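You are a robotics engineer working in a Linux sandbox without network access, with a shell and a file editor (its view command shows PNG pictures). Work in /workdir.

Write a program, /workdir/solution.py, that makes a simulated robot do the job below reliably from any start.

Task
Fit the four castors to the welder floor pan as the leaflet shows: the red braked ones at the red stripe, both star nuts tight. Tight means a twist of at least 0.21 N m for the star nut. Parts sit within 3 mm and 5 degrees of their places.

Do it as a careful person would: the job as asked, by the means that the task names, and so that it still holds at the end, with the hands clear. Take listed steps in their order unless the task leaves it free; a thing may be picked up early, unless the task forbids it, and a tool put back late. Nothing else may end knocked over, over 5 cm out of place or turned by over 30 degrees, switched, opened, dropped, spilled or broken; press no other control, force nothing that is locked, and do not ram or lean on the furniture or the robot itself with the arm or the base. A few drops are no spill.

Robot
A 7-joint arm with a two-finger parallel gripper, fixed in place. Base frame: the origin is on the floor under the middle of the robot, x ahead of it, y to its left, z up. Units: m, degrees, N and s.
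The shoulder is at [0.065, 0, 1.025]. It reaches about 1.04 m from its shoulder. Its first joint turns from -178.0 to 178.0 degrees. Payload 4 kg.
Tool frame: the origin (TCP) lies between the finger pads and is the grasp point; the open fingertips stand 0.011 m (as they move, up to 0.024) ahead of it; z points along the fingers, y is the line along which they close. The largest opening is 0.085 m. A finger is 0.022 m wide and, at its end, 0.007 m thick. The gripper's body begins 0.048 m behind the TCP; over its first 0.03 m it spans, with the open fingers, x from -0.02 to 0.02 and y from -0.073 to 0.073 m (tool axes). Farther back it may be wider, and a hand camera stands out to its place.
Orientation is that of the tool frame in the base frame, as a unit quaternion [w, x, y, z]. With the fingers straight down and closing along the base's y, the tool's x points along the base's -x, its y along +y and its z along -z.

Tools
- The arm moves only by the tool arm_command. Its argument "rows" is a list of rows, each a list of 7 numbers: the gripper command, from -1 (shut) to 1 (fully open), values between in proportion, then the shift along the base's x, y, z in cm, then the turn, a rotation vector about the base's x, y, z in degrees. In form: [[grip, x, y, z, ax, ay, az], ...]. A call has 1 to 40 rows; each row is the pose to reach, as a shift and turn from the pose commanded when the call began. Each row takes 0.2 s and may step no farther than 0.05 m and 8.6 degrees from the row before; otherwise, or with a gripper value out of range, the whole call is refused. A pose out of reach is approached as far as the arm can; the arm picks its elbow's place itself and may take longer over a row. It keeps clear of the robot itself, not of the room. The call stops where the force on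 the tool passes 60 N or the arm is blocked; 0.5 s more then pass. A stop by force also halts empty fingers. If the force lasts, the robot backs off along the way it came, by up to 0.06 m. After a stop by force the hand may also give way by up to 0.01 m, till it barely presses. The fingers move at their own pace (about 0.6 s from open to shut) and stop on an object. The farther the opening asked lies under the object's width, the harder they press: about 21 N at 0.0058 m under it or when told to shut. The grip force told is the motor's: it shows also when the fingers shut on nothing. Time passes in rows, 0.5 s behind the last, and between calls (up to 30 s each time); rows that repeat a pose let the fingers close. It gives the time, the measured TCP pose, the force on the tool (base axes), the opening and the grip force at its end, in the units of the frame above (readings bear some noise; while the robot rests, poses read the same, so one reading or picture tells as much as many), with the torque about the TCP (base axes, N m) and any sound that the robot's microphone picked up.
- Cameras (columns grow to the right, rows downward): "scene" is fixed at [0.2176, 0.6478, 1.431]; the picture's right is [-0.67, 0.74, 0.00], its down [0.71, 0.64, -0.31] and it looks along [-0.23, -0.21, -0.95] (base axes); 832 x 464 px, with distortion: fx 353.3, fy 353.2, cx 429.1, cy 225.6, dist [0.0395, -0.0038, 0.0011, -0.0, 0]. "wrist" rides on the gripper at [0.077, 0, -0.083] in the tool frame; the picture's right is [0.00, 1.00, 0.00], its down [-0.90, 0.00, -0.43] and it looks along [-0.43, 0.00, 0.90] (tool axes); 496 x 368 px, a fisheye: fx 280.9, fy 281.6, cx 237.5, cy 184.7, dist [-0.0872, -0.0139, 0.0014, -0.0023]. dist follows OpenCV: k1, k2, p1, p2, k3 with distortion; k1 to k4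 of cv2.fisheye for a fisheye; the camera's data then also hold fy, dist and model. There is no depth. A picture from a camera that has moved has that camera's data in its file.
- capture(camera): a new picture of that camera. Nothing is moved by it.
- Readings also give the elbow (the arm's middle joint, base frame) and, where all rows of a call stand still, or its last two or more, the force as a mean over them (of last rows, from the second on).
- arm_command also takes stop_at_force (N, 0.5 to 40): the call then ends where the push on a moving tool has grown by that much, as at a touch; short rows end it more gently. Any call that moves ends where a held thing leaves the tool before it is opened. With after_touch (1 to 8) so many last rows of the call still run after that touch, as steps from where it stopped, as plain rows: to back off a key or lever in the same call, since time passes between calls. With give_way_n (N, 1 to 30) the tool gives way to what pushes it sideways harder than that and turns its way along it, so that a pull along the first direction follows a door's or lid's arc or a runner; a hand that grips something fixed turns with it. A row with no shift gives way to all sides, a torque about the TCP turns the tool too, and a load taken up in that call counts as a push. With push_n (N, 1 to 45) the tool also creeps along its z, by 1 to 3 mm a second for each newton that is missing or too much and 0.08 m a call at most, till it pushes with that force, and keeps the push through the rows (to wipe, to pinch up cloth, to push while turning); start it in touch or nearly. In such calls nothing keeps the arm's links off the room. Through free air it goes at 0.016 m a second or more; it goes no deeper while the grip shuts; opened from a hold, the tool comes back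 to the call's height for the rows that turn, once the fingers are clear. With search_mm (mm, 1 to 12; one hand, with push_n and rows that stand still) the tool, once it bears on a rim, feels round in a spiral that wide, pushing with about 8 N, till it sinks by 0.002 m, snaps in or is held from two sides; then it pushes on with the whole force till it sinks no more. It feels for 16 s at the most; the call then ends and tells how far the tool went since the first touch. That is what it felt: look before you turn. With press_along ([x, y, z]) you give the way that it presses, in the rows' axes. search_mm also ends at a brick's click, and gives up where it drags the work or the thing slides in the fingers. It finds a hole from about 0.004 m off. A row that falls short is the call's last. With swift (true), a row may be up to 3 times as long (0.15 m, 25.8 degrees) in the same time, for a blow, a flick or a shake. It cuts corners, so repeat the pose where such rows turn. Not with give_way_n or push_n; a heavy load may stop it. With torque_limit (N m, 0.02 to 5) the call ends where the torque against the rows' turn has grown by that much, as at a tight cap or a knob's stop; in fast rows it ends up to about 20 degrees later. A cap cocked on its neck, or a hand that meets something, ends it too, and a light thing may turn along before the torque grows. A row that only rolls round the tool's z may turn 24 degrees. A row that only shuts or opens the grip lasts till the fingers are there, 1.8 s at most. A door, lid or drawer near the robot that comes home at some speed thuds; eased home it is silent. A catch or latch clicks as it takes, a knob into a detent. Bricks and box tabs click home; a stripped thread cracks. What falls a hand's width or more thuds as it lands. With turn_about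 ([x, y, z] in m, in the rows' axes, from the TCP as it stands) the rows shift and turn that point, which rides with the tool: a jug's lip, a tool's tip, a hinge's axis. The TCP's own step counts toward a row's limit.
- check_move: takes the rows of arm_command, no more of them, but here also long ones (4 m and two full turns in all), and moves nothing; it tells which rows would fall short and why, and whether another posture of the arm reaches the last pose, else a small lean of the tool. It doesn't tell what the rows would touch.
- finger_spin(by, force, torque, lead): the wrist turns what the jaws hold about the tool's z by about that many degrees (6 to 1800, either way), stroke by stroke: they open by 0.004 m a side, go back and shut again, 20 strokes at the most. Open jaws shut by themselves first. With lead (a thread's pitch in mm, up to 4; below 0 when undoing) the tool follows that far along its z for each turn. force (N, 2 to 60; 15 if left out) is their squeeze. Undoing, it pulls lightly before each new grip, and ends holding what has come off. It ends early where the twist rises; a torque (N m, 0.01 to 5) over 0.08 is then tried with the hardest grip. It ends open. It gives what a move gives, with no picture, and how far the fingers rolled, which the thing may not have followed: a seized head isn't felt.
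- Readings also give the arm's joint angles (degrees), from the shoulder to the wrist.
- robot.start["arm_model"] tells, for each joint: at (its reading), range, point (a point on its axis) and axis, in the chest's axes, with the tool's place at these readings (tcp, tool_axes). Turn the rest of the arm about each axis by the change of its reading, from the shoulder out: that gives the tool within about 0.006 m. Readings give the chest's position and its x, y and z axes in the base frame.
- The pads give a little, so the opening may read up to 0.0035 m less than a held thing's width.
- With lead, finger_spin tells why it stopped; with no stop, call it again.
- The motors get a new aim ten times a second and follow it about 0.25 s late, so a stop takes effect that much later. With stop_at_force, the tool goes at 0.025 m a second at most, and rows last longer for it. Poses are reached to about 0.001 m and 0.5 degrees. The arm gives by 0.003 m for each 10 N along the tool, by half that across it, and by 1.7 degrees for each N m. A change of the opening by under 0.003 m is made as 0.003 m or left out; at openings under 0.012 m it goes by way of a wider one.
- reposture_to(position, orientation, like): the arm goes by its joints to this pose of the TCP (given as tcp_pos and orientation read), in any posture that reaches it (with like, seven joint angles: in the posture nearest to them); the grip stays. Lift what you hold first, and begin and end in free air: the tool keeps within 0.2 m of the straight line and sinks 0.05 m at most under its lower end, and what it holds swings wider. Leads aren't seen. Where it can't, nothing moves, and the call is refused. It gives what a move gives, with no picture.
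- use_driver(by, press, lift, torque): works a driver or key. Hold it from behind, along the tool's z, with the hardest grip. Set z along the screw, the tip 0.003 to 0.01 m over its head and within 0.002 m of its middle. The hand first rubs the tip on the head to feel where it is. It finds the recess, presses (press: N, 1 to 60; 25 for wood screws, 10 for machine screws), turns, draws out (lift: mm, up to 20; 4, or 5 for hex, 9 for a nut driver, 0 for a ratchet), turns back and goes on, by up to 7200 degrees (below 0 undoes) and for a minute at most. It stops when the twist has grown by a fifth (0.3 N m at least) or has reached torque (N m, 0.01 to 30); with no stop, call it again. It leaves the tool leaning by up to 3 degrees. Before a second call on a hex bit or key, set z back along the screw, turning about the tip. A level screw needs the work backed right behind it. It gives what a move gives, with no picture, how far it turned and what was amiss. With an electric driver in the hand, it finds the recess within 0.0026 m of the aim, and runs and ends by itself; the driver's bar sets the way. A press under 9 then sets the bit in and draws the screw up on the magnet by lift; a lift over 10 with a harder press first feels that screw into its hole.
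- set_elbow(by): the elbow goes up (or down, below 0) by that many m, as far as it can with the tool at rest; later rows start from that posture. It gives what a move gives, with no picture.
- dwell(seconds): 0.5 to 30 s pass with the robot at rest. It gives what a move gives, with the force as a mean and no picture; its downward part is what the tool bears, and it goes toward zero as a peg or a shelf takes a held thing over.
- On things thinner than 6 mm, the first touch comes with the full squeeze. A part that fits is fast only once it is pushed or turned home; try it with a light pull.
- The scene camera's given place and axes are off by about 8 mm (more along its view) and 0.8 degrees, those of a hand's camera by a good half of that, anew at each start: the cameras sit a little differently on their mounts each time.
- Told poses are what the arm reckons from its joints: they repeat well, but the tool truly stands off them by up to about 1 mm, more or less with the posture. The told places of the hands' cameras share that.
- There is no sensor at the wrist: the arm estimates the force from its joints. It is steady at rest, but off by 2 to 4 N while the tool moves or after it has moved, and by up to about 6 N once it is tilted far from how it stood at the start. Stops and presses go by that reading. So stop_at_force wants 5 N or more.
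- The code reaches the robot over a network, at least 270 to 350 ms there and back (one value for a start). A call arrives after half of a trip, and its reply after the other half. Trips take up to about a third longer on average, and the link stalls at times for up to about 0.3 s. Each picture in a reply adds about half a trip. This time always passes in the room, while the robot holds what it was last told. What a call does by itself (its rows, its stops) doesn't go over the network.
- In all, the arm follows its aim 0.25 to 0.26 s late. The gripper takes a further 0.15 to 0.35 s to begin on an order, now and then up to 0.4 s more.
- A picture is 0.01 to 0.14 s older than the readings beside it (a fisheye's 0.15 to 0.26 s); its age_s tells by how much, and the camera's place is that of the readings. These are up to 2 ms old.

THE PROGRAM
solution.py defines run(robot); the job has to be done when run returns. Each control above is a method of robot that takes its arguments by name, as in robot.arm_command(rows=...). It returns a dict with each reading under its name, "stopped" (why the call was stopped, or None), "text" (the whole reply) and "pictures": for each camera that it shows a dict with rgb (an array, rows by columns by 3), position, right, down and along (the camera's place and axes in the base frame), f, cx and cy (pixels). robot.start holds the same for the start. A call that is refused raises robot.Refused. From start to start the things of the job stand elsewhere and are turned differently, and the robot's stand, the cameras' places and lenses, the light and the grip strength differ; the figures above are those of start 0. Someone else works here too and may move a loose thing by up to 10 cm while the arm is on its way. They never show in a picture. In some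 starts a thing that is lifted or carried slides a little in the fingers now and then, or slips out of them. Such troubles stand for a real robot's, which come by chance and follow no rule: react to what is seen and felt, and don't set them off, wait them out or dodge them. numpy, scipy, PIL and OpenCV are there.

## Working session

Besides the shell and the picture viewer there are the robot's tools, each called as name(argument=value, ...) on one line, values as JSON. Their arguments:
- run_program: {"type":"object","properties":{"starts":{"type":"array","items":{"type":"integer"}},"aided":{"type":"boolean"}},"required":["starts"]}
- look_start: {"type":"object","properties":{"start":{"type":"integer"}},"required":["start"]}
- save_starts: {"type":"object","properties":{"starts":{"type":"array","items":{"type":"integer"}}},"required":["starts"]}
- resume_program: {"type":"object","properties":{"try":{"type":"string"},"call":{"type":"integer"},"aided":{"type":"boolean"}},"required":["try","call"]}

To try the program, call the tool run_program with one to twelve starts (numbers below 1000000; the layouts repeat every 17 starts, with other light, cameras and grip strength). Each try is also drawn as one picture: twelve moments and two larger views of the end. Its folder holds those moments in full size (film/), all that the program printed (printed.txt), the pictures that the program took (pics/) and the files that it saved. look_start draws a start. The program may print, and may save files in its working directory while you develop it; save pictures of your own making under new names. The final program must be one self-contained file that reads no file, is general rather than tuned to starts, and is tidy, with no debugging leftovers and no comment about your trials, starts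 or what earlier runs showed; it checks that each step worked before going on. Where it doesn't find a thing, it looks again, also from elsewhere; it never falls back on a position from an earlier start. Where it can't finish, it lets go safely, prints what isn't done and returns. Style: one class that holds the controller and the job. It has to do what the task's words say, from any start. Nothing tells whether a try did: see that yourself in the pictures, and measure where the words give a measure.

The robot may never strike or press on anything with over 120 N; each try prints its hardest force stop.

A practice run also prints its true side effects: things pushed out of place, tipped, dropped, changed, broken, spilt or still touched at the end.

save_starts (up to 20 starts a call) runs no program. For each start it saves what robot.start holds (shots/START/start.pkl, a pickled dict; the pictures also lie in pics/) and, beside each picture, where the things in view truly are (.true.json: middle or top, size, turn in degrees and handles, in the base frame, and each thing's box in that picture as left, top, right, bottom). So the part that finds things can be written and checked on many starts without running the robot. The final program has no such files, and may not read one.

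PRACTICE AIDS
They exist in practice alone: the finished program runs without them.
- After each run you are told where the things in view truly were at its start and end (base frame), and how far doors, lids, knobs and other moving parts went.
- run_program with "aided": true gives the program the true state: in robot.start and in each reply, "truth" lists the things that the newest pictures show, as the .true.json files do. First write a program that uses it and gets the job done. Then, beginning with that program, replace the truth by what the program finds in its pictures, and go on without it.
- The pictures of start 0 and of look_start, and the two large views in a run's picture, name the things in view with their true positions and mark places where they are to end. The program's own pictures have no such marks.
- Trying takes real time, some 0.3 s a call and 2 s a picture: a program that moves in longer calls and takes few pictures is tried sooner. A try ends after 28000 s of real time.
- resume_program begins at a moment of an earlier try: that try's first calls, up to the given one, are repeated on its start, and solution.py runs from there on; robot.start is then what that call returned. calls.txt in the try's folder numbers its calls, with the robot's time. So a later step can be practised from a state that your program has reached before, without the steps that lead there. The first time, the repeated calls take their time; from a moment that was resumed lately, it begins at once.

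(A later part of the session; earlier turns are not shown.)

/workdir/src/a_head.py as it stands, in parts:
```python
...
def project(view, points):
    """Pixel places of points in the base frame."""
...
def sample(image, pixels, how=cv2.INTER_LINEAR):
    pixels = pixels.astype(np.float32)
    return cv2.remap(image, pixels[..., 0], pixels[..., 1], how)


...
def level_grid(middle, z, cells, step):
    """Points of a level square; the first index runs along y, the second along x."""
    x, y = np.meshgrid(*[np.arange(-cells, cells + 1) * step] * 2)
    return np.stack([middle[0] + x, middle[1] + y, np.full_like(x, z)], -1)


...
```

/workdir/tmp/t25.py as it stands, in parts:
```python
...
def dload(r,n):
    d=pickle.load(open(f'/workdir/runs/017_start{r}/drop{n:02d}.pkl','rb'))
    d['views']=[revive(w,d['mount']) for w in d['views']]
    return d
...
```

```bash
cd /workdir && cat src/c_job.py; cat src/z_dev.py; cat build.sh; cat tmp/ed.py
```

```text
    def find_pan(self):
        """Looks for the pan with the scene camera and, failing that, with both cameras from elsewhere."""
        views = [self.view_of("scene", self.robot.capture(camera="scene")["pictures"]["scene"])]
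        self.pan = self.spot_pan(views)
        grid, green = mosaic(views, "green", self.bench)
        middle = grid[(green > 0.6) & (np.linalg.norm(grid[..., :2] - SHOULDER[:2], axis=-1) < 0.75)].mean(0)
        for aside in (0, -0.2, 0.2):
            if self.pan is None:
                views = [self.look_from(aimed(middle + aside * direction(azimuth(middle) + 90), 0.38, 0, 25)),
                         self.view_of("scene", self.robot.capture(camera="scene")["pictures"]["scene"])]
                self.pan = self.spot_pan(views)
        if self.pan is None:
            raise RuntimeError("the pan was not found")

    def survey(self):
        """Finds the pan, calibrates the camera on it, and maps the bench round it."""
        self.find_pan()
        middle = self.pan[:3, 3]
        views = [self.look_from(aimed(middle, distance, twist, lean)) for distance, twist, lean in (
            (0.30, 130, 5), (0.24, 60, 0), (0.38, 0, 25), (0.20, 0, 25), (0.24, -60, 0), (0.30, -130, 5))]
        views += self.side_views(1)
        self.calibrate(views)
        self.take_stock(views)
        self.calibrated = True

    def side_views(self, spread):
        middle = self.pan[:3, 3]
        outward, left = direction(azimuth(middle)), direction(azimuth(middle) + 90)
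        return [self.look_from(aimed(middle + a * outward + spread * b * left, 0.33, 0, 25))
                for a, b in ((-0.16, -0.18), (-0.08, 0.2))]

    def look_round(self, spread):
        """Looks at the pan and the bench afresh, beginning with the place where the hand is."""
        here = at_height(self.tool, self.bench)[:3, 3]
        self.move(drawn_in(at_height(self.tool, max(self.tool[2, 3], self.bench + 0.2))), pace=0.02)
        views = [self.look_from(aimed(here, 0.3, 0, 20))]
        views += [self.look_from(aimed(self.pan[:3, 3], 0.33, twist, lean)) for twist, lean in ((60, 5), (-60, 5), (0, 25))]
        if not self.track_pan(views[-1]):
            self.pan = recognise(views[1:], MODELS["pan"], self.pan, 0.13)[1]
            if not (self.track_pan(views[-1]) or self.track_pan(views[-2])):
                raise RuntimeError("the pan was lost from sight")
        views += self.side_views(spread)
        self.take_stock(views)

    def take_stock(self, views):
        """Finds the loose parts, and the heights of all else that stands on the bench."""
        self.top, ends, self.bare, across = bench_plan(views, self.bench)
        self.loose = []
        for name in CASTORS + ("clamp bar", "washer rest", "star nut"):
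            self.search(name, views)
        self.find_washers(views)
        strange = self.top & ~self.bare & (grown(relief(self.known()), 0.025) == 0)
        strange = ndimage.binary_opening(strange)
        behind, rise = strange, np.zeros(strange.shape)
        for step in range(30):
            behind = behind & ndimage.shift(strange, step * across[1::-1], order=0)
            rise += 2 * CELL * behind
        self.strange = np.where(ends, 2.0, strange * (self.bench + np.maximum(rise, 0.035))).astype(np.float32)

    def lying(self, name):
        return [part for part in self.loose if part.name == name]

    def missing(self, name):
        """How many parts of a kind are not accounted for."""
        parts = self.loose + self.fitted + [self.held] * bool(self.held)
        return (1 if name == "washer rest" else 2) - sum(part.name == name for part in parts)

    def known(self, *but):
        """The solids of the pan and of the parts on and round it."""
        loose = [part for part in self.loose if not any(part is other for other in but)]
        return (solids(MODELS["pan"], self.pan) + self.on_pan(*but)
                + [s for part in loose for s in solids(MODELS[part.name], part.pose)])

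    def on_pan(self, *but):
        fitted = [part for part in self.fitted if not any(part is other for other in but)]
        return [s for part in fitted for s in solids(MODELS[part.name], self.pan @ part.seat)]

    def is_decoy(self, name, pose):
        """Whether a close look has twice shown that there is no such part here."""
        return sum(kind == name and apart(pose, other) < 0.015 for kind, other in self.misses) >= 2

    def search(self, name, views):
        """Adds parts of this kind that the views show, on the bench or on the pan, to the loose ones."""
        model, missing, found = MODELS[name], self.missing(name), []
        heights = relief(self.known())
        inland = (ndimage.binary_erosion if name in CASTORS else ndimage.binary_dilation)(self.top, iterations=2)
        doubt = np.maximum(np.linalg.norm(bench_grid(self.bench) - self.pan[:3, 3], axis=-1) - 0.36, 0)
        guesses = candidates(views, model, self.bench, inland & (heights == 0), 18, 2 * doubt) if missing else []
        if self.calibrated and missing and name != "washer rest":
            pan_top = self.pan[2, 3] + PAN_TOP
            guesses += candidates(views, model, pan_top, np.abs(heights - pan_top) < 0.001, 6)
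        for guess in guesses:
            sure = [pose for score, pose in found if score > 0.62]
            if len(sure) >= missing:
                break
            if any(apart(guess, pose) < 0.4 * model.blob + 0.6 * model.height for pose in sure):
                continue
            seeing = best_views(views, guess[:3, 3] + model.middle * UP, 3)
            score, pose = recognise(seeing, model, guess, 0.03 if name in CASTORS else 0.016)
            score -= 0.8 * at_cells(doubt, pose[:3, 3])
            taken = [p for _, p in found] + [part.pose for part in self.loose]
            taken += [self.pan @ part.seat for part in self.fitted]
            alone = all(apart(pose, other) > 0.02 for other in taken)
            if score > 0.42 and alone and at_cells(inland, pose[:3, 3]) and not self.is_decoy(name, pose):
                found.append((score, pose))
        found.sort(key=lambda entry: -entry[0])
        self.loose += [SimpleNamespace(name=name, pose=pose, score=score) for score, pose in found[:missing]]

    def posts(self):
        """Where washers lie on their rest."""
        return [rest.pose @ frame((side * REST_SPAN, 0, REST_TOP)) for rest in self.lying("washer rest") for side in (-1, 1)]

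    def rests(self, part):
        return any(np.linalg.norm(part.pose[:3, 3] - post[:3, 3]) < 0.01 for post in self.posts())

    def find_washers(self, views):
        found = [match(best_views(views, post[:3, 3], 3), MODELS["washer"], [post], 0.006, 0.001)
                 for post in self.posts() if not self.is_decoy("washer", post)]
        for score, pose in sorted(found, key=lambda entry: -entry[0])[:self.on_rest]:
            self.loose.append(SimpleNamespace(name="washer", pose=pose, score=score))
        self.search("washer", views)

    def locate(self, view, name, pose, span):
        """Measures a part at a known height near a pose; None if the view does not show it there."""
        model, was = MODELS[name], pose
        turns = np.arange(-12, 13, 3) if model.period else [0]
        score, pose = match([view], model, turns_of(pose, turns), span, 0.001)
        pose, share, count = fit([view], model, pose, (2, 2, 0.02, 0.02, 0.02, 3 if model.period else 0.02),
                                 spans=(2.5, 1.5, 1.2))
        self.log("measure", view, name, pose, score, share, count, was)
        return frame(pose[:3, 3], yaw_of(pose)) if min(score, share) > 0.35 and score + share > 1.05 else None

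    def track_pan(self, view):
        """Measures the pan afresh, past the parts that hide it."""
        model = MODELS["pan"]
        view = without(view, self.on_pan())
        score, rough = match([view], model, turns_of(self.pan, (-2, 0, 2)), 0.012, 0.002)
        fits = [fit([view], model, start, (3, 3, 1.5, 0.15, 0.15, 1.5)) for start in (self.pan, rough)]
        pose, share, count = max(fits, key=lambda entry: entry[2])
        self.log("pan", view, "pan", pose, score, share, count, self.pan)
        if share < 0.55 or count < 40:
            return False
        self.pan = frame(pose[:3, 3], yaw_of(pose))
        return True

    def track_hold(self, view):
        """Checks that the part is still held, and follows it if it has slid in the fingers."""
        part = self.held
        model, was = MODELS[part.name], self.tool @ part.hold
        if not self.holding():
            raise RuntimeError(f"the {part.name} left the fingers")
        turn = 1 if model.period else 0.02
        pose, share, count = fit([view], model, was, (0.4, 0.4, 0.02, 0.1, 0.1, turn), spans=(2, 1.5, 1.2))
        fits = [(pose, share, count)]
        if share < 0.6 or apart(pose, was) > 0.0007:
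            slid = max((fit([view], model, shifted(was, -drop * MM * UP), (0.3, 0.3, 1, 0.1, 0.1, turn), spans=(2, 1.5, 1.2))
                        for drop in np.arange(-3, 13, 1.5)), key=lambda entry: entry[2])
            if slid[1] > 0.6 and slid[2] > max(30, count if share >= 0.6 else 1.3 * count):
                pose, share, count = slid
        self.log("hold", view, part.name, pose, fits[0][1], share, count, was)
        part.hold = np.linalg.inv(self.tool) @ pose

    def holding(self):
        return self.held is not None and abs(self.opening - self.held.width) < 0.004

    # ------------------------------------------------------------ planning

    def obstacles(self, *but):
        """Height maps of all that the hand may meet, grown by more and more, each with a price."""
        heights = np.maximum(self.strange, relief(self.known(*but)))
        return [(grown(heights, by), price) for by, price in ((0, 40), (0.005, 3), (0.01, 1.2), (0.02, 0.4))]

    def awkwardness(self, tool, points, obstacles, hover=HOVER):
        """The cost of working at a pose: none in easy reach and free air, infinite out of reach."""
        reach, twist = stretch(shifted(tool, hover * UP)), abs(twist_of(tool))
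        if reach > WRIST_RANGE[1] or stretch(tool) < WRIST_RANGE[0] or twist > 160:
            return np.inf
        points = place(tool, points)
        high = points[:, 2] - self.bench
        if high.min() < -0.001 or high[np.linalg.norm(points - tool[:3, 3], axis=1) > 0.07].min() < 0.02:
            return np.inf
        cost = 3 * ramp(twist, 50, 160) ** 2 + ramp(reach, 0.69, WRIST_RANGE[1])
        return cost + next((price for heights, price in obstacles if (points[:, 2] < at_cells(heights, points)).any()), 0)

    def room_under(self, pose):
        """How far the bench or the pan lies under a part."""
        x, y, z = place(np.linalg.inv(self.pan), pose[:3, 3])
        return z - PAN_TOP if abs(x) < 0.13 and abs(y) < 0.1 else pose[2, 3] - self.bench

    def plan(self, part, start, goals, obstacles, steady=True):
        """The cheapest way to take a part from the start to one of the goals."""
        best, shapes = SimpleNamespace(cost=30.0, grip=None), {}
        for grip in grips(part.name, self.room_under(start)):
            if grip.cost >= best.cost or (steady and not grip.steady):
                continue
            if grip.width not in shapes:
                shapes[grip.width] = np.vstack([hand_points(grip.width), hand_points(grip.width + PLAY)])
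            points = shapes[grip.width]
            cost = grip.cost + self.awkwardness(start @ grip.tool, points, obstacles)
            for goal in goals if cost < best.cost else []:
                total = cost + self.awkwardness(shifted(goal @ grip.tool, 0.007 * UP), points, obstacles)
                if total < best.cost:
                    best = SimpleNamespace(cost=total, grip=grip, goal=goal, part=part)
        return best

    def free_seats(self, name):
        taken = [part.seat for part in self.fitted if part.name == name]
        return [seat for seat in seats(name) if all(apart(seat, other) > 0.01 for other in taken)]

    def spare_spot(self, near, obstacles):
        """A roomy place on the bench, in easy reach."""
        room = ndimage.distance_transform_edt(self.top & (obstacles[0][0] == 0)) * CELL
        grid = bench_grid(self.bench)
        reach = np.linalg.norm(grid[..., :2] - SHOULDER[:2], axis=-1)
        worth = np.minimum(room, 0.09) - 0.5 * np.maximum(np.abs(reach - 0.52) - 0.08, 0)
        return grid.reshape(-1, 3)[np.argmax(worth - 0.02 * np.linalg.norm(grid - near[:3, 3], axis=-1))]

    def plan_fitting(self, part):
        """Straight to a free seat if the arm can do so at ease, else by way of a spot on the bench."""
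        obstacles = self.obstacles(part)
        goals = [self.pan @ pose for seat in self.free_seats(part.name) for pose in alike(part.name, seat)]
        best = self.plan(part, part.pose, goals, obstacles)
        best.seat = np.linalg.inv(self.pan) @ best.goal if best.grip else None
        if best.cost > 7:
            spot = self.spare_spot(part.pose, obstacles)
            for yaw in range(0, 360, 30):
                first = self.plan(part, part.pose, [frame(spot, yaw)], obstacles, steady=False)
                if first.cost + 2 < best.cost:
                    first.cost += 2 + self.plan(part, frame(spot, yaw), goals, obstacles).cost
                    first.seat = None
                    best = min(best, first, key=lambda way: way.cost)
        return best

    # ------------------------------------------------------------ handling

    def cruising(self, tool):
        """The pose raised until the hand and what it holds pass over all the parts."""
        points = place(tool, hand_points(self.opening))
        if self.held:
            points = np.vstack([points] + solids(MODELS[self.held.name], tool @ self.held.hold))
        return drawn_in(shifted(tool, max(0, self.bench + CRUISE - points[:, 2].min()) * UP), WRIST_RANGE[1])

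    def travel(self, target):
        """Goes to above the target at cruising height; long turns are made in the middle of the reach."""
        stops = [self.tool, target]
        if abs(twist_of(target) - twist_of(self.tool)) > 50:
            hub = SHOULDER + 0.5 * direction(azimuth(self.pan[:3, 3]))
            stops[1:1] = [swung(pose, np.r_[hub[:2], pose[2, 3]]) for pose in stops]
        for stop in map(self.cruising, stops):
            if not self.move(stop, pace=0.03):
                raise RuntimeError(f"the arm did not get through ({self.reply['stopped']})")
            self.raise_elbow()

    def pick(self, part, grip):
        self.width = grip.width + PLAY
        above = shifted(part.pose @ grip.tool, HOVER * UP)
        self.travel(above)
        self.move(above, rest=2)
        pose = self.locate(self.look(), part.name, part.pose, 0.01)
        if pose is None:
            self.misses.append((part.name, part.pose))
            raise RuntimeError(f"the {part.name} is not where it was")
        part.pose, target = pose, pose @ grip.tool
        self.move(shifted(target, 0.04 * UP))
< truncated lines 265-273 >
...pose, (1.5, 1.5, 0.02, 0.02, 0.02, 2 if model.period else 0.02))
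        self.log("grasp", view, part.name, pose, self.opening, share, count, part.pose)
        part.hold, part.width = np.linalg.inv(self.tool) @ pose, self.opening
        self.loose = [other for other in self.loose if other is not part]
        self.held = part
        self.on_rest -= self.rests(part)
        if not self.move(shifted(self.tool, 0.03 * UP), pace=0.01):
            raise RuntimeError(f"the {part.name} could not be lifted ({self.reply['stopped']})")

    def carrying_to(self, pose):
        """The tool pose that brings the held part to this pose."""
        tool = pose @ np.linalg.inv(self.held.hold)
        tool = tool_frame(tool[:3, 3], yaw_of(tool), lean_of(tool))
        return shifted(tool, pose[:3, 3] - (tool @ self.held.hold)[:3, 3])

    def height_over(self, pose):
        return (self.tool @ self.held.hold)[2, 3] - pose[2, 3]

    def let_go(self):
        self.jaws(self.opening + PLAY)
        self.send([self.tool])
        self.held = None
        self.move(shifted(self.tool, HOVER * UP), pace=0.015, rest=2)

    def set_down(self, pose):
        part = self.held
        self.travel(self.carrying_to(pose))
        self.send([self.tool] * 2)
        self.track_hold(self.look())
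        self.move(self.carrying_to(shifted(pose, 0.025 * UP)))
        self.move(self.carrying_to(shifted(pose, -0.001 * UP)), pace=0.002, stop_at_force=7)
        self.let_go()
        part.pose = pose
        self.loose.append(part)
        self.on_rest += self.rests(part)

    def put_by(self):
        """Sets the held part down where it can be taken afresh: a washer on its rest, all else on the bench."""
        spots = [self.spare_spot(self.tool, self.obstacles())]
        if self.held.name == "washer":
            spots[:0] = [post[:3, 3] for post in self.posts() if all(apart(post, w.pose) > 0.02 for w in self.lying("washer"))]
        self.set_down(frame(spots[0], yaw_of(tool_frame(spots[0], azimuth(spots[0]) - 180) @ self.held.hold)))

    def line_up(self, seat, entry):
        """Brings the held part to just over its pins or stud, measuring it and the pan on the way."""
        self.travel(self.carrying_to(self.pan @ seat))
        self.send([self.tool] * 2)
        for clearance in (0.008, 0.002):
            view = self.look()
            self.track_hold(view)
            if not self.track_pan(self.past_hand(view)):
                raise RuntimeError("the pan is not where it was")
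            above = self.carrying_to(shifted(self.pan @ seat, (entry + clearance) * UP))
            self.move(at_height(above, self.tool[2, 3]))
            self.move(above, pace=0.01, rest=2)
        self.settle(above)

    def put_on(self, seat):
        """Lowers the held part on to its pins or stud, feeling for them if need be, and lets go once it is down."""
        part = self.held
        entry = PIN if part.name in CASTORS else STUD_TOP - seat[2, 3]
        for _ in range(3):
            self.line_up(seat, entry)
            goal = self.pan @ seat
            end = {"washer": max(0.0, -self.room_in_fingers()), "star nut": THREAD}.get(part.name, 0.0)
            self.move(self.carrying_to(shifted(goal, (end - (0.001 if end else 0.008)) * UP)), pace=0.001, stop_at_force=7)
            print(part.name, "down: height", round(self.height_over(goal) / MM, 1), "end", round(end / MM, 1), bool(self.reply["stopped"]))
            if self.holding() and self.height_over(goal) > end + 0.002:
                self.send([self.tool] * 5, push_n=8, search_mm=3, press_along=[0, 0, -1])
                print("SEARCHED", part.name, round(self.height_over(goal) / MM, 1), self.reply["stopped"])
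            if not self.holding() or self.height_over(goal) < end + 0.003:
                break
            self.move(shifted(self.tool, 0.012 * UP), pace=0.005)
        else:
            raise RuntimeError(f"the {part.name} does not go on")
        self.let_go()
        part.seat, part.tight = seat, False
        self.fitted.append(part)
        if not self.sits(self.look(), part, THREAD * (part.name == "star nut")):
            self.fitted.pop()
            raise RuntimeError(f"the {part.name} does not sit in its place")

    def room_in_fingers(self):
        """The height of the fingertips' lowest point over the held part's underside."""
        tips = place(self.tool, np.array([(x, 0, fingertip(self.opening)) for x in (-0.011, 0.011)]))
        return tips[:, 2].min() - (self.tool @ self.held.hold)[2, 3]

    def sits(self, view, part, raised=0.0):
        """Whether the view shows a fitted part at its seat."""
        self.track_pan(view)
        model, expected = MODELS[part.name], shifted(self.pan @ part.seat, raised * UP)
        pose, share, count = fit([view], model, expected, (2, 2, 0.02, 0.02, 0.02, 3 if model.period else 0.02))
        self.log("sits", view, part.name, pose, 0, share, count, expected)
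        return share > 0.45 and apart(pose, expected) < 0.002 and abs(wrap(yaw_of(pose) - yaw_of(expected))) < 3

    # ------------------------------------------------------------ tightening

    def round_nut(self, nut, grip, heading):
        return frame((self.pan @ nut.seat)[:3, 3], heading) @ grip

    def plan_strokes(self, nut):
        """The least leaning grip with which a stroke is in reach and in the clear, and the stroke's first heading."""
        stack = [part for part in self.fitted if apart(part.seat, nut.seat) < 0.01]
        obstacles = self.obstacles(*stack)
        points = np.vstack([hand_points(WIDTHS["star nut"] + extra) for extra in (0, NUT_PLAY)])
        headings = azimuth((self.pan @ nut.seat)[:3, 3]) - 180 + np.arange(120, -121, -TURN_STEP)
        ways = []
        for grip in map(turning_grip, range(0, 41, 5)):
            costs = [self.awkwardness(self.round_nut(nut, grip, heading), points, obstacles, 0.02) for heading in headings]
            worst = ndimage.maximum_filter1d(costs, round(SWEEP / TURN_STEP) + 1, mode="constant", cval=np.inf)
            worst += lean_of(grip) / 15 + np.abs(headings - headings.mean()) / 300
            ways.append((worst.min(), grip, headings[worst.argmin()] + SWEEP / 2))
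        cost, grip, first = min(ways, key=lambda way: way[0])
        print("strokes: cost", round(cost, 1), "lean", round(lean_of(grip)), "twist", round(first - SWEEP / 2 - headings.mean()))
        if cost > 30:
            raise RuntimeError("there is no room to turn the star nut")
        return grip, first

    def twist_felt(self, nut):
        """The torque on the hand about the nut's axis."""
        arm = self.tool[:3, 3] - (self.pan @ nut.seat)[:3, 3]
        return (self.reply["ft_torque"] + np.cross(arm, self.reply["ft_force"]))[2]

    def stroke(self, nut, grip, first, last, press):
        """Swings back, grips the nut as hard as the hand can, turns it and lets go. Gives the torque at the end."""
        def arc(start, end, sink):
            steps = np.linspace(0, 1, int(abs(end - start) / TURN_STEP) + 2)[1:]
            return [shifted(self.round_nut(nut, grip, start + k * (end - start)), sink(k) * UP) for k in steps]
        lead = PITCH * (first - last) / 360 + press
        back = arc(first + wrap(yaw_of(self.tool) - first), first, lambda k: k * lead)
        back += back[-1:]
        forth = back[-1:] * 2 + arc(first, last, lambda k: (1 - k) * lead)
        self.send(back + forth, [self.width] * len(back) + [0.0] * len(forth))
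        if self.reply["stopped"] or abs(self.opening - WIDTHS["star nut"]) > 0.004:
            raise RuntimeError(f"the star nut could not be turned ({self.reply['stopped']})")
        borne = self.twist_felt(nut)
        self.jaws(self.width)
        return borne - self.twist_felt(nut)

    def tighten(self, nut):
        """Runs the nut down and goes on until it has repeatedly borne more than the torque asked."""
        grip, first = self.plan_strokes(nut)
        self.width = WIDTHS["star nut"] + NUT_PLAY
        self.travel(self.round_nut(nut, grip, first))
        self.move(shifted(self.round_nut(nut, grip, first), 0.035 * UP), pace=0.02)
        if not self.move(self.round_nut(nut, grip, first), pace=0.005, stop_at_force=10):
            raise RuntimeError("the fingers met something on the way to the star nut")
        felt = np.zeros(5)
        for count in range(int(1.4 * 360 * THREAD / PITCH / SWEEP)):
            if count % 6 == 5:
                self.raise_elbow()
                if not self.track_pan(self.look()):
                    raise RuntimeError("the pan is not where it was")
            short = 8 * (count % 3) * (felt.max() > 0.15)       # ends the strokes on different parts of the lobes
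            felt = np.r_[felt[1:], self.stroke(nut, grip, first, first - SWEEP + short, 0.001 * (count < 4))]
            print("felt %.2f" % felt[-1])
            if (felt > TIGHT + 0.02).sum() >= 2 and np.maximum(felt - 0.15, 0).sum() > 0.35:
                break
        else:
            raise RuntimeError("the star nut does not get tight")
        print("TURNED", count * SWEEP, felt.round(2))
        self.move(shifted(self.tool, HOVER * UP), pace=0.015, rest=2)
        nut.tight = self.sits(self.look(), nut)
        if not nut.tight:
            raise RuntimeError("the star nut is stiff but not down")

    # ------------------------------------------------------------ the job

    def fit_one(self, name):
        """Takes the handiest part of a kind to its seat, or to a spot from where it gets there."""
        if not self.lying(name):
            raise RuntimeError(f"no {name} was found")
        way = min(map(self.plan_fitting, self.lying(name)), key=lambda way: way.cost)
        if way.grip is None:
            raise RuntimeError(f"no {name} can be reached")
        print(name, "cost", round(way.cost, 1), "lean", round(lean_of(way.grip.tool)), "twists",
              round(twist_of(way.part.pose @ way.grip.tool)), round(twist_of(way.goal @ way.grip.tool)),
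              "staged" * (way.seat is None))
        self.pick(way.part, way.grip)
        if way.seat is None:
            self.set_down(way.goal)
        else:
            self.put_on(way.seat)

    def slack_nuts(self):
        return [part for part in self.fitted if part.name == "star nut" and not part.tight]

    def left_to_do(self):
        return ([f"fit a {name}" for name in ORDER for _ in self.free_seats(name)]
                + ["tighten a star nut"] * len(self.slack_nuts() + self.free_seats("star nut")))

    def recover(self, setbacks):
        """After a setback: frees the hand, and finds out how things stand."""
        if not self.holding():
            self.held = None
            self.jaws(max(self.opening, WIDTHS["washer"]) + PLAY / 2)
        self.look_round(1 + 0.4 * (setbacks % 3 == 2))
        if self.held:
            self.put_by()

    def work(self):
        setbacks, astray = 0, False
        while self.left_to_do() and setbacks < MOST_SETBACKS:
            try:
                if not self.calibrated:
                    self.survey()
                elif astray:
                    self.recover(setbacks)
                elif self.slack_nuts():
                    self.tighten(self.slack_nuts()[0])
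                else:
                    self.fit_one(next(name for name in ORDER if self.free_seats(name)))
                astray = False
            except (RuntimeError, self.robot.Refused) as problem:
                print("SETBACK", round(self.reply["time_s"]), problem)
                setbacks, astray = setbacks + 1, True
        self.move(drawn_in(shifted(self.tool, 0.08 * UP)))
        print("NOT DONE: " + ", ".join(self.left_to_do()) if self.left_to_do() else "DONE")


class Spy:
    def __init__(self, robot):
        self._r, self.truth = robot, None

    def __getattr__(self, name):
        thing = getattr(self._r, name)
        if name in ("start", "Refused"):
            return thing

        def call(**args):
            reply = thing(**args)
            if name == "capture":
                self.truth = reply.get("truth")
            if reply.get("stopped") and "changed by as much" not in reply["stopped"]:
                print("  stop:", round(reply["time_s"]), reply["stopped"][:110])
            sounds = [l for l in reply["text"].split("\n") if "sound" in l or "heard" in l]
            if sounds:
                print("  sound:", round(reply.get("time_s", 0)), sounds)
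            return reply
        return call


class Dev(CastorFitter):
    count = 0

    def log(self, what, view, name, pose, score, share, count, was):
        import pickle
        d = np.linalg.inv(was) @ pose
        d_world = (pose[:3, 3] - was[:3, 3]) / MM
        Dev.count += 1
        t = self.robot.truth
        t = (t["things"] if isinstance(t, dict) else t) or []
        true_name, dz = {"pan": ("welder floor pan", .0265), "washer": ("wide washer", .001), "clamp bar": (name, .0085),
                         "star nut": (name, .0065)}.get(name, (name, .0025))
        near = sorted((x for x in t if x["name"] == true_name), key=lambda x: np.linalg.norm(x["centre"] - pose[:3, 3]))
        err = f"err {((pose[:3, 3] + dz * UP - near[0]['centre']) / MM).round(1)}" if near else ""
        print(f"  {Dev.count} t{self.reply['time_s']:.0f} {what} {name[:6]} sc {score:.3f} sh {share:.2f} n {count} d {d_world.round(1)} {yaw_of(d):.1f} {err}")
        pickle.dump(dict(what=what, name=name, pose=pose, was=was, mount=self.mount, pan=self.pan, truth=t,
                         view={k: v for k, v in vars(view).items() if k not in ("maps", "tones", "clear")}),
                    open(f"v{Dev.count:03d}.pkl", "wb"))

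    def take_stock(self, views):
        import pickle
        pickle.dump(dict(mount=self.mount, pan=self.pan, truth=self.robot.truth, fitted=self.fitted, views=[{k: v for k, v in vars(w).items()
                    if k not in ("maps", "tones", "clear")} for w in views]), open(f"survey{Dev.count or ''}.pkl", "wb"))
        super().take_stock(views)
        print("stock", Dev.count, [(p.name[:6], round(getattr(p, "score", 0), 2)) for p in self.loose])


def run(robot):
    import contextlib, traceback
    with open("log.txt", "w", buffering=1) as out, contextlib.redirect_stdout(out):
        try:
            Dev(Spy(robot)).work()
        except Exception:
            print("CRASH", traceback.format_exc())
    print(" | ".join(l.strip()[:60] for l in open("log.txt") if l.startswith(("SETBACK", "CRASH", "DONE", "NOT")))[:300])
cd /workdir && (cat src/a_head.py src/b_ctrl.py src/c_job.py src/${1:-z_dev}.py) > solution.py && python -c "import solution"
def sub(path, pairs):
    s=open(path).read()
    for old,new in pairs:
        assert s.count(old)==1,(s.count(old),old)
        s=s.replace(old,new)
    open(path,'w').write(s)
def between(path,a,b):
    s=open(path).read(); i=s.index(a); return s[i:s.index(b,i)]
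A,B,C='/workdir/src/a_head.py','/workdir/src/b_ctrl.py','/workdir/src/c_job.py'
```

```bash
cd /workdir && sed -n 250,280p src/c_job.py; cat tmp/t25.py; cat tmp/off.py; cat tmp/t17.py; ls runs | tail -30
```

```text
            if not self.move(stop, pace=0.03):
                raise RuntimeError(f"the arm did not get through ({self.reply['stopped']})")
            self.raise_elbow()

    def pick(self, part, grip):
        self.width = grip.width + PLAY
        above = shifted(part.pose @ grip.tool, HOVER * UP)
        self.travel(above)
        self.move(above, rest=2)
        pose = self.locate(self.look(), part.name, part.pose, 0.01)
        if pose is None:
            self.misses.append((part.name, part.pose))
            raise RuntimeError(f"the {part.name} is not where it was")
        part.pose, target = pose, pose @ grip.tool
        self.move(shifted(target, 0.04 * UP))
        if not self.move(target, pace=0.005, rest=1, stop_at_force=10):
            raise RuntimeError(f"the fingers met something on the way to the {part.name}")
        self.settle(target)
        self.jaws(0.0)
        self.send([self.tool] * 2)
        if abs(self.opening - grip.width) > 0.004:
            raise RuntimeError(f"the fingers missed the {part.name}")
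        view, model = self.look(), MODELS[part.name]
        pose, share, count = fit([view], model, part.pose, (1.5, 1.5, 0.02, 0.02, 0.02, 2 if model.period else 0.02))
        self.log("grasp", view, part.name, pose, self.opening, share, count, part.pose)
        part.hold, part.width = np.linalg.inv(self.tool) @ pose, self.opening
        self.loose = [other for other in self.loose if other is not part]
        self.held = part
        self.on_rest -= self.rests(part)
        if not self.move(shifted(self.tool, 0.03 * UP), pace=0.01):
            raise RuntimeError(f"the {part.name} could not be lifted ({self.reply['stopped']})")
from off import *
import solution as S
def dload(r,n):
    d=pickle.load(open(f'/workdir/runs/017_start{r}/drop{n:02d}.pkl','rb'))
    d['views']=[revive(w,d['mount']) for w in d['views']]
    return d
if __name__=='__main__':
  import glob
  for f in sorted(glob.glob('/workdir/runs/017_start*/drop*.pkl')):
    r,n=int(f.split('start')[1][:2]),int(f[-6:-4]); d=dload(r,n); name=d['name']; m=MODELS[name]; x=d['x']
    if sys.argv[1:] and name[0] not in sys.argv[1]: continue
    known=[s for p in d['fitted'] for s in solids(MODELS[p.name],d['pan']@p.seat)]+[s for p in d['loose'] for s in solids(MODELS[p.name],p.pose)]
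    known+=solids(MODELS['pan'],d['pan'])[1:2]*(m.key=='red')
    c=np.array(x['centre'])
    if name in CASTORS:
        w=min((t for t in d['truth'] if t['name']==name+' wheel'),key=lambda t:np.linalg.norm(t['centre']-c)); c=np.array(w['centre'])
    t0=time.time(); views=[without(v,known) for v in d['views'][1:]]
    sc,pose=identify(views,m,c+[.012,-.009,0],[d['bench'],d['bench']+PAN_TOP])
    ax=f"axle err {np.degrees(np.arccos(min(1,abs(pose[:3,1]@w['axis'])))):.0f}" if name in CASTORS else f"yaw err {wrap(yaw_of(pose)-x['yaw']-90,180):.0f}"*(name=='clamp bar')
    print(r,n,name[:6],f"sc {sc:.2f} tilt {tilt_of(pose):.0f}/{x['tilt']} err",((heart_of(m,pose)-c)/MM).round(1),ax,f"{time.time()-t0:.0f}s",flush=True)
import sys,time; sys.path.insert(0,'/workdir/src'); sys.path.insert(0,'/workdir'); sys.path.insert(0,'/workdir/tmp')
from a_head import *
import pickle,json
from t1 import truth
from lib import grid as tile, save
def revive(d,mount):
    v=SimpleNamespace(**d); v.tool=frame(v.told_position); v.tool[:3,:3]=v.told_axes.T@CAMERA_AXES; v.tool=v.tool@frame(-CAMERA_IN_TOOL); b=bench_colour(v.rgb)
    if b is None: b=np.log([80.,115,100])
    remount(v,mount); v.clear=clear_pixels(v); v.maps=colour_maps(v.rgb,b)
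    r,g,bb=np.moveaxis(np.sqrt((v.rgb+4.0)/np.exp(b)),-1,0)
    v.tones=np.dstack([(r+g+bb)/3,1.3*(r-g),1.3*(bb-g)]).astype(np.float32)
    return v
def survey(s,run='007'):
    d=pickle.load(open(f'/workdir/runs/{run}_start{s}/survey.pkl','rb'))
    return d['mount'],d['pan'],[revive(w,d['mount']) for w in d['views']]
def overlay(v,model,pose,scale=3,half=None,col=(255,0,255)):
    im=cv2.resize(v.rgb,None,fx=scale,fy=scale,interpolation=cv2.INTER_CUBIC)
    p,_,_=edge_points(v,model,pose); px=(project(v,place(pose,p))+.5)*scale-.5
    for x,y in px: cv2.circle(im,(int(round(x)),int(round(y))),1,col,-1) if half is None else cv2.circle(im,(int(round(x)),int(round(y))),0,col,-1)
    if half:
        c=px.mean(0); im=cv2.getRectSubPix(im,(2*half,2*half),(float(round(c[0]))-.5,float(round(c[1]))-.5))
    return im
# offline stock check on all recorded first surveys
from off import *
import glob, io, contextlib, solution as S
S.CastorFitter.log=lambda *a: None
def fitter(d,views):
    f=S.CastorFitter.__new__(S.CastorFitter); f.pan=d['pan']; f.bench=d['pan'][2,3]; f.mount=d['mount']; f.loose=[]; f.fitted=[]; f.misses=[]; f.held=None; f.on_rest=2; f.calibrated=False
    return f
if __name__=='__main__':
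  for p in sorted(sum((glob.glob(f'/workdir/runs/{r}_start*/survey.pkl') for r in sys.argv[1:]),[])):
    d=pickle.load(open(p,'rb')); views=[revive(w,d['mount']) for w in d['views']]; s=int(p.split('start')[1].split('/')[0])%17
    f=fitter(d,views); f.take_stock(views)
    T=json.load(open(glob.glob(f'/workdir/shots/{s}/pics/*scene.true.json')[0]))['things']
    out=[]
    for part in f.loose:
        n={'washer':'wide washer'}.get(part.name,part.name)
        e=min([np.hypot(*(part.pose[:2,3]-x['centre'][:2])) for x in T if x['name']==n] or [-1])
        out.append(f"{part.name[:2]}{part.score:.2f}"+('' if 0<=e<.006 else f'!{e*1000:.0f}'))
    print(p.split('/')[3],len(out),' '.join(out))
014_start13
014_start14
014_start15
014_start16
014_start17
014_start19
014_start20
014_start21
015_start13
016_start13
017_start30
017_start31
017_start32
017_start33
018_start34
018_start35
018_start36
018_start37
018_start38
018_start39
018_start40
018_start41
018_start42
018_start43
018_start44
018_start45
019_start36
020_start45
021_start43
022_start41
```

```bash
cd /workdir && sed -n '/^class Spy/,$p' runs/017_start30/solution.py | sed -n '45,200p'; ls runs/017_start31
```

```text
                    if k not in ("maps", "tones", "clear")} for w in views]), open(f"survey{Dev.count or ''}.pkl", "wb"))
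        super().take_stock(views)
        print("stock", Dev.count, [(p.name[:6], round(getattr(p, "score", 0), 2)) for p in self.loose])



def run(robot):
    import contextlib, traceback, pickle, random
    with open("log.txt", "w", buffering=1) as out, contextlib.redirect_stdout(out):
      try:
        f = Dev(Spy(robot)); f.survey()
        rng = random.Random(int(f.pan[0, 3] * 1e6))
        kinds = CASTORS if KIND(f) else ORDER[2:]
        if not KIND(f):
            for name in CASTORS * 2:
                f.fit_one(name)
        n = 0
        for name in kinds * (6 if KIND(f) else 4):
            if not f.lying(name): continue
            way = min(map(f.plan_fitting, f.lying(name)), key=lambda way: way.cost)
            if way.grip is None: continue
            part = way.part
            try:
                f.pick(part, way.grip)
                f.move(f.cruising(f.tool))
                goal = f.cruising(f.carrying_to(way.goal))
                poses = f.line(goal, f.turn_to(goal), 0.03)
                k = rng.randrange(len(poses)) if rng.random() < .7 else len(poses) - 1
                poses = poses[:k + 3] + poses[:k + 3][-1:] * 2
                f.send(poses[-1:] * 0 + poses, [0.0] * max(k - 1, 0) + [f.opening + 0.004] * 40)
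            except RuntimeError as e:
                print("SETBACK", e); f.held = None; f.jaws(0.07); f.move(drawn_in(shifted(f.tool, 0.1 * UP))); f.loose = [p for p in f.loose if p is not part]; continue
            here = at_height(f.tool @ part.hold, f.bench)[:3, 3]
            f.held = None; f.jaws(0.06)
            wide = f.look_from(f.cruising(aimed(here, 0.3, 0, 20)))
            tn = {"washer": "wide washer"}.get(name, name)
            t = f.robot.truth; t = t["things"] if isinstance(t, dict) else t
            others = [p.pose for p in f.loose if p.name == name] + [f.pan @ p.seat for p in f.fitted if p.name == name]
            mine = sorted((x for x in t if x["name"] == tn and all(np.hypot(*(o[:2, 3] - x["centre"][:2])) > .01 for o in others)), key=lambda x: np.linalg.norm(x["centre"] - here))
            if not mine:
                print("DROP", name, "gone"); continue
            x = mine[0]; c = np.array(x["centre"])
            views = [f.look_from(f.cruising(aimed(c, 0.22, tw, le))) for tw, le in ((0, 25), (70, 0), (-70, 0))]
            t = f.robot.truth; t = t["things"] if isinstance(t, dict) else t
            n += 1
            print("DROP", n, name[:6], "off %.0f" % (np.hypot(*(c - here)[:2]) / MM), "foot %.0f" % ((x["foot_top_z"][0] - .73) / MM), "tilt", x["tilt"], "in pan", (place(np.linalg.inv(f.pan), c) / MM).round()[:2])
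            pickle.dump(dict(name=name, mount=f.mount, pan=f.pan, bench=f.bench, x=x, truth=t, here=here, fitted=f.fitted, loose=f.loose, top=f.top,
                             views=[{k: v for k, v in vars(w).items() if k not in ("maps", "tones", "clear")} for w in [wide] + views]), open(f"drop{n:02d}.pkl", "wb"))
            if x["tilt"] < 2 and name != "washer":
                part.pose = frame([c[0], c[1], x["foot_top_z"][0] - .73 + f.bench], x["yaw"] + 90 * (name == "clamp bar"))
                f.loose.append(part)
            else:
                f.strange = np.maximum(f.strange, relief([c + box((-30, 30), (-30, 30), (0, 50 * (name in CASTORS) + 10))]))
      except Exception:
        print("CRASH", traceback.format_exc())
    print("".join(l for l in open("log.txt") if l.startswith(("CRASH",)))[:300])


def KIND(f):
    return f.pan[1, 3] > 0.5
calls.txt
drop01.pkl
drop02.pkl
drop03.pkl
drop04.pkl
drop05.pkl
drop06.pkl
drop07.pkl
drop08.pkl
drop09.pkl
film
film.png
log.txt
pics
printed.txt
solution.py
survey.pkl
v001.pkl
v002.pkl
v003.pkl
v004.pkl
v005.pkl
v006.pkl
v007.pkl
v008.pkl
v009.pkl
v010.pkl
v011.pkl
v012.pkl
v013.pkl
v014.pkl
v015.pkl
v016.pkl
v017.pkl
v018.pkl
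v019.pkl
v020.pkl
v021.pkl
v022.pkl
v023.pkl
v024.pkl
v025.pkl
v026.pkl
v027.pkl
v028.pkl
v029.pkl
v030.pkl
v031.pkl
v032.pkl
v033.pkl
v034.pkl
v035.pkl
v036.pkl
v037.pkl
v038.pkl
v039.pkl
v040.pkl
v041.pkl
v042.pkl
v043.pkl
v044.pkl
v045.pkl
v046.pkl
v047.pkl
v048.pkl
v049.pkl
v050.pkl
```

View /workdir/start0/pics/000_scene.png

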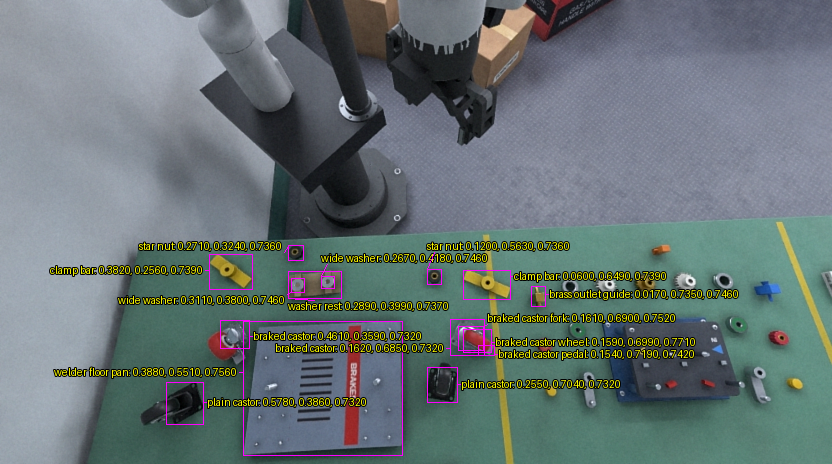

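```bash
cd /workdir && grep -h "^DROP" runs/017_start*/log.txt; for s in 38 40 41 43 44 45; do echo == $s; grep "SETBACK" runs/018_start$s/log.txt | head -3 | cut -c1-100; done
```

```text
DROP 1 braked off 86 foot 20 tilt 0 in pan [36. -6.]
DROP 2 plain  off 56 foot 20 tilt 3 in pan [ 13. -57.]
DROP 3 braked off 15 foot 20 tilt 12 in pan [-87.  52.]
DROP 4 plain  off 104 foot 0 tilt 69 in pan [328.  10.]
DROP 1 clamp  off 60 foot 0 tilt 0 in pan [  28. -199.]
DROP 2 washer off 21 foot 20 tilt 0 in pan [69. -2.]
DROP 3 star n off 68 foot 18 tilt 8 in pan [-126.  -57.]
DROP 4 clamp  off 23 foot 20 tilt 4 in pan [-67.  -4.]
DROP 5 washer off 181 foot 20 tilt 0 in pan [69. -2.]
DROP 6 star n off 66 foot 0 tilt 0 in pan [-154.   65.]
DROP 7 clamp  off 66 foot 0 tilt 0 in pan [ 84. 156.]
DROP 8 star n off 34 foot 20 tilt 180 in pan [-114.   24.]
DROP 9 clamp  off 101 foot 0 tilt 0 in pan [ 72. 153.]
DROP 1 braked off 183 foot -1 tilt 108 in pan [ 236. -121.]
DROP 2 plain  off 44 foot 0 tilt 69 in pan [  91. -109.]
DROP 3 braked off 81 foot 20 tilt 7 in pan [-92.  34.]
DROP 4 plain  off 172 foot 0 tilt 98 in pan [256. 185.]
DROP 1 clamp  off 77 foot 0 tilt 0 in pan [-145.  155.]
DROP 2 washer off 28 foot 20 tilt 0 in pan [-111.   18.]
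DROP 3 star n off 25 foot 22 tilt 0 in pan [-103.   21.]
DROP 4 clamp  off 35 foot 19 tilt 18 in pan [ 67. -25.]
DROP 5 star n off 136 foot 0 tilt 0 in pan [-222.  -32.]
DROP 6 clamp  off 103 foot 0 tilt 0 in pan [-199.    4.]
DROP 7 star n off 58 foot -4 tilt 90 in pan [-145.  -12.]
DROP 8 clamp  off 54 foot 0 tilt 0 in pan [-171.    3.]
== 38
SETBACK 101 the arm did not get through (stopped in row 7: the held thing left the tool; the command
SETBACK 213 no braked castor was found
SETBACK 240 no braked castor was found
== 40
SETBACK 379 the plain castor does not sit in its place
SETBACK 571 the clamp bar is not where it was
SETBACK 1310 the star nut does not get tight
== 41
SETBACK 360 the clamp bar does not sit in its place
SETBACK 574 no washer can be reached
SETBACK 650 the washer is not where it was
== 43
SETBACK 256 the fingers missed the plain castor
SETBACK 444 the arm did not get through (stopped in row 4: the arm was blocked; the commanded pose i
SETBACK 513 the arm did not get through (stopped in row 2: the arm was blocked; the commanded pose i
== 44
SETBACK 348 the clamp bar does not sit in its place
SETBACK 1089 the star nut does not get tight
SETBACK 1542 the star nut does not get tight
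== 45
SETBACK 248 the plain castor could not be lifted (stopped in row 4: the held thing left the tool; th
SETBACK 582 the fingers met something on the way to the washer
SETBACK 1146 no star nut can be reached
```

```bash
cd /workdir/tmp && cat > t26.py <<'E'
from t25 import *
ims=[]
for r,n in ((31,2),(33,2)):
    d=dload(r,n); c=np.array(d['x']['centre'])
    for v in d['views'][:3]:
        g=level_grid(c,c[2],90,0.0008); p=project(v,g)
        ims.append(sample(v.rgb,p)); ims.append(np.repeat((sample(v.maps['steel'],p)*255).astype(np.uint8)[...,None],3,2))
cv2.imwrite('m.png',np.vstack([np.hstack(ims[:6]),np.hstack(ims[6:])])[...,::-1])
E
cd /workdir && cp tmp/src_v2/c_job.py /tmp/c_old.py && sh build.sh && cd tmp && python t26.py
```

```text
(no output)
```

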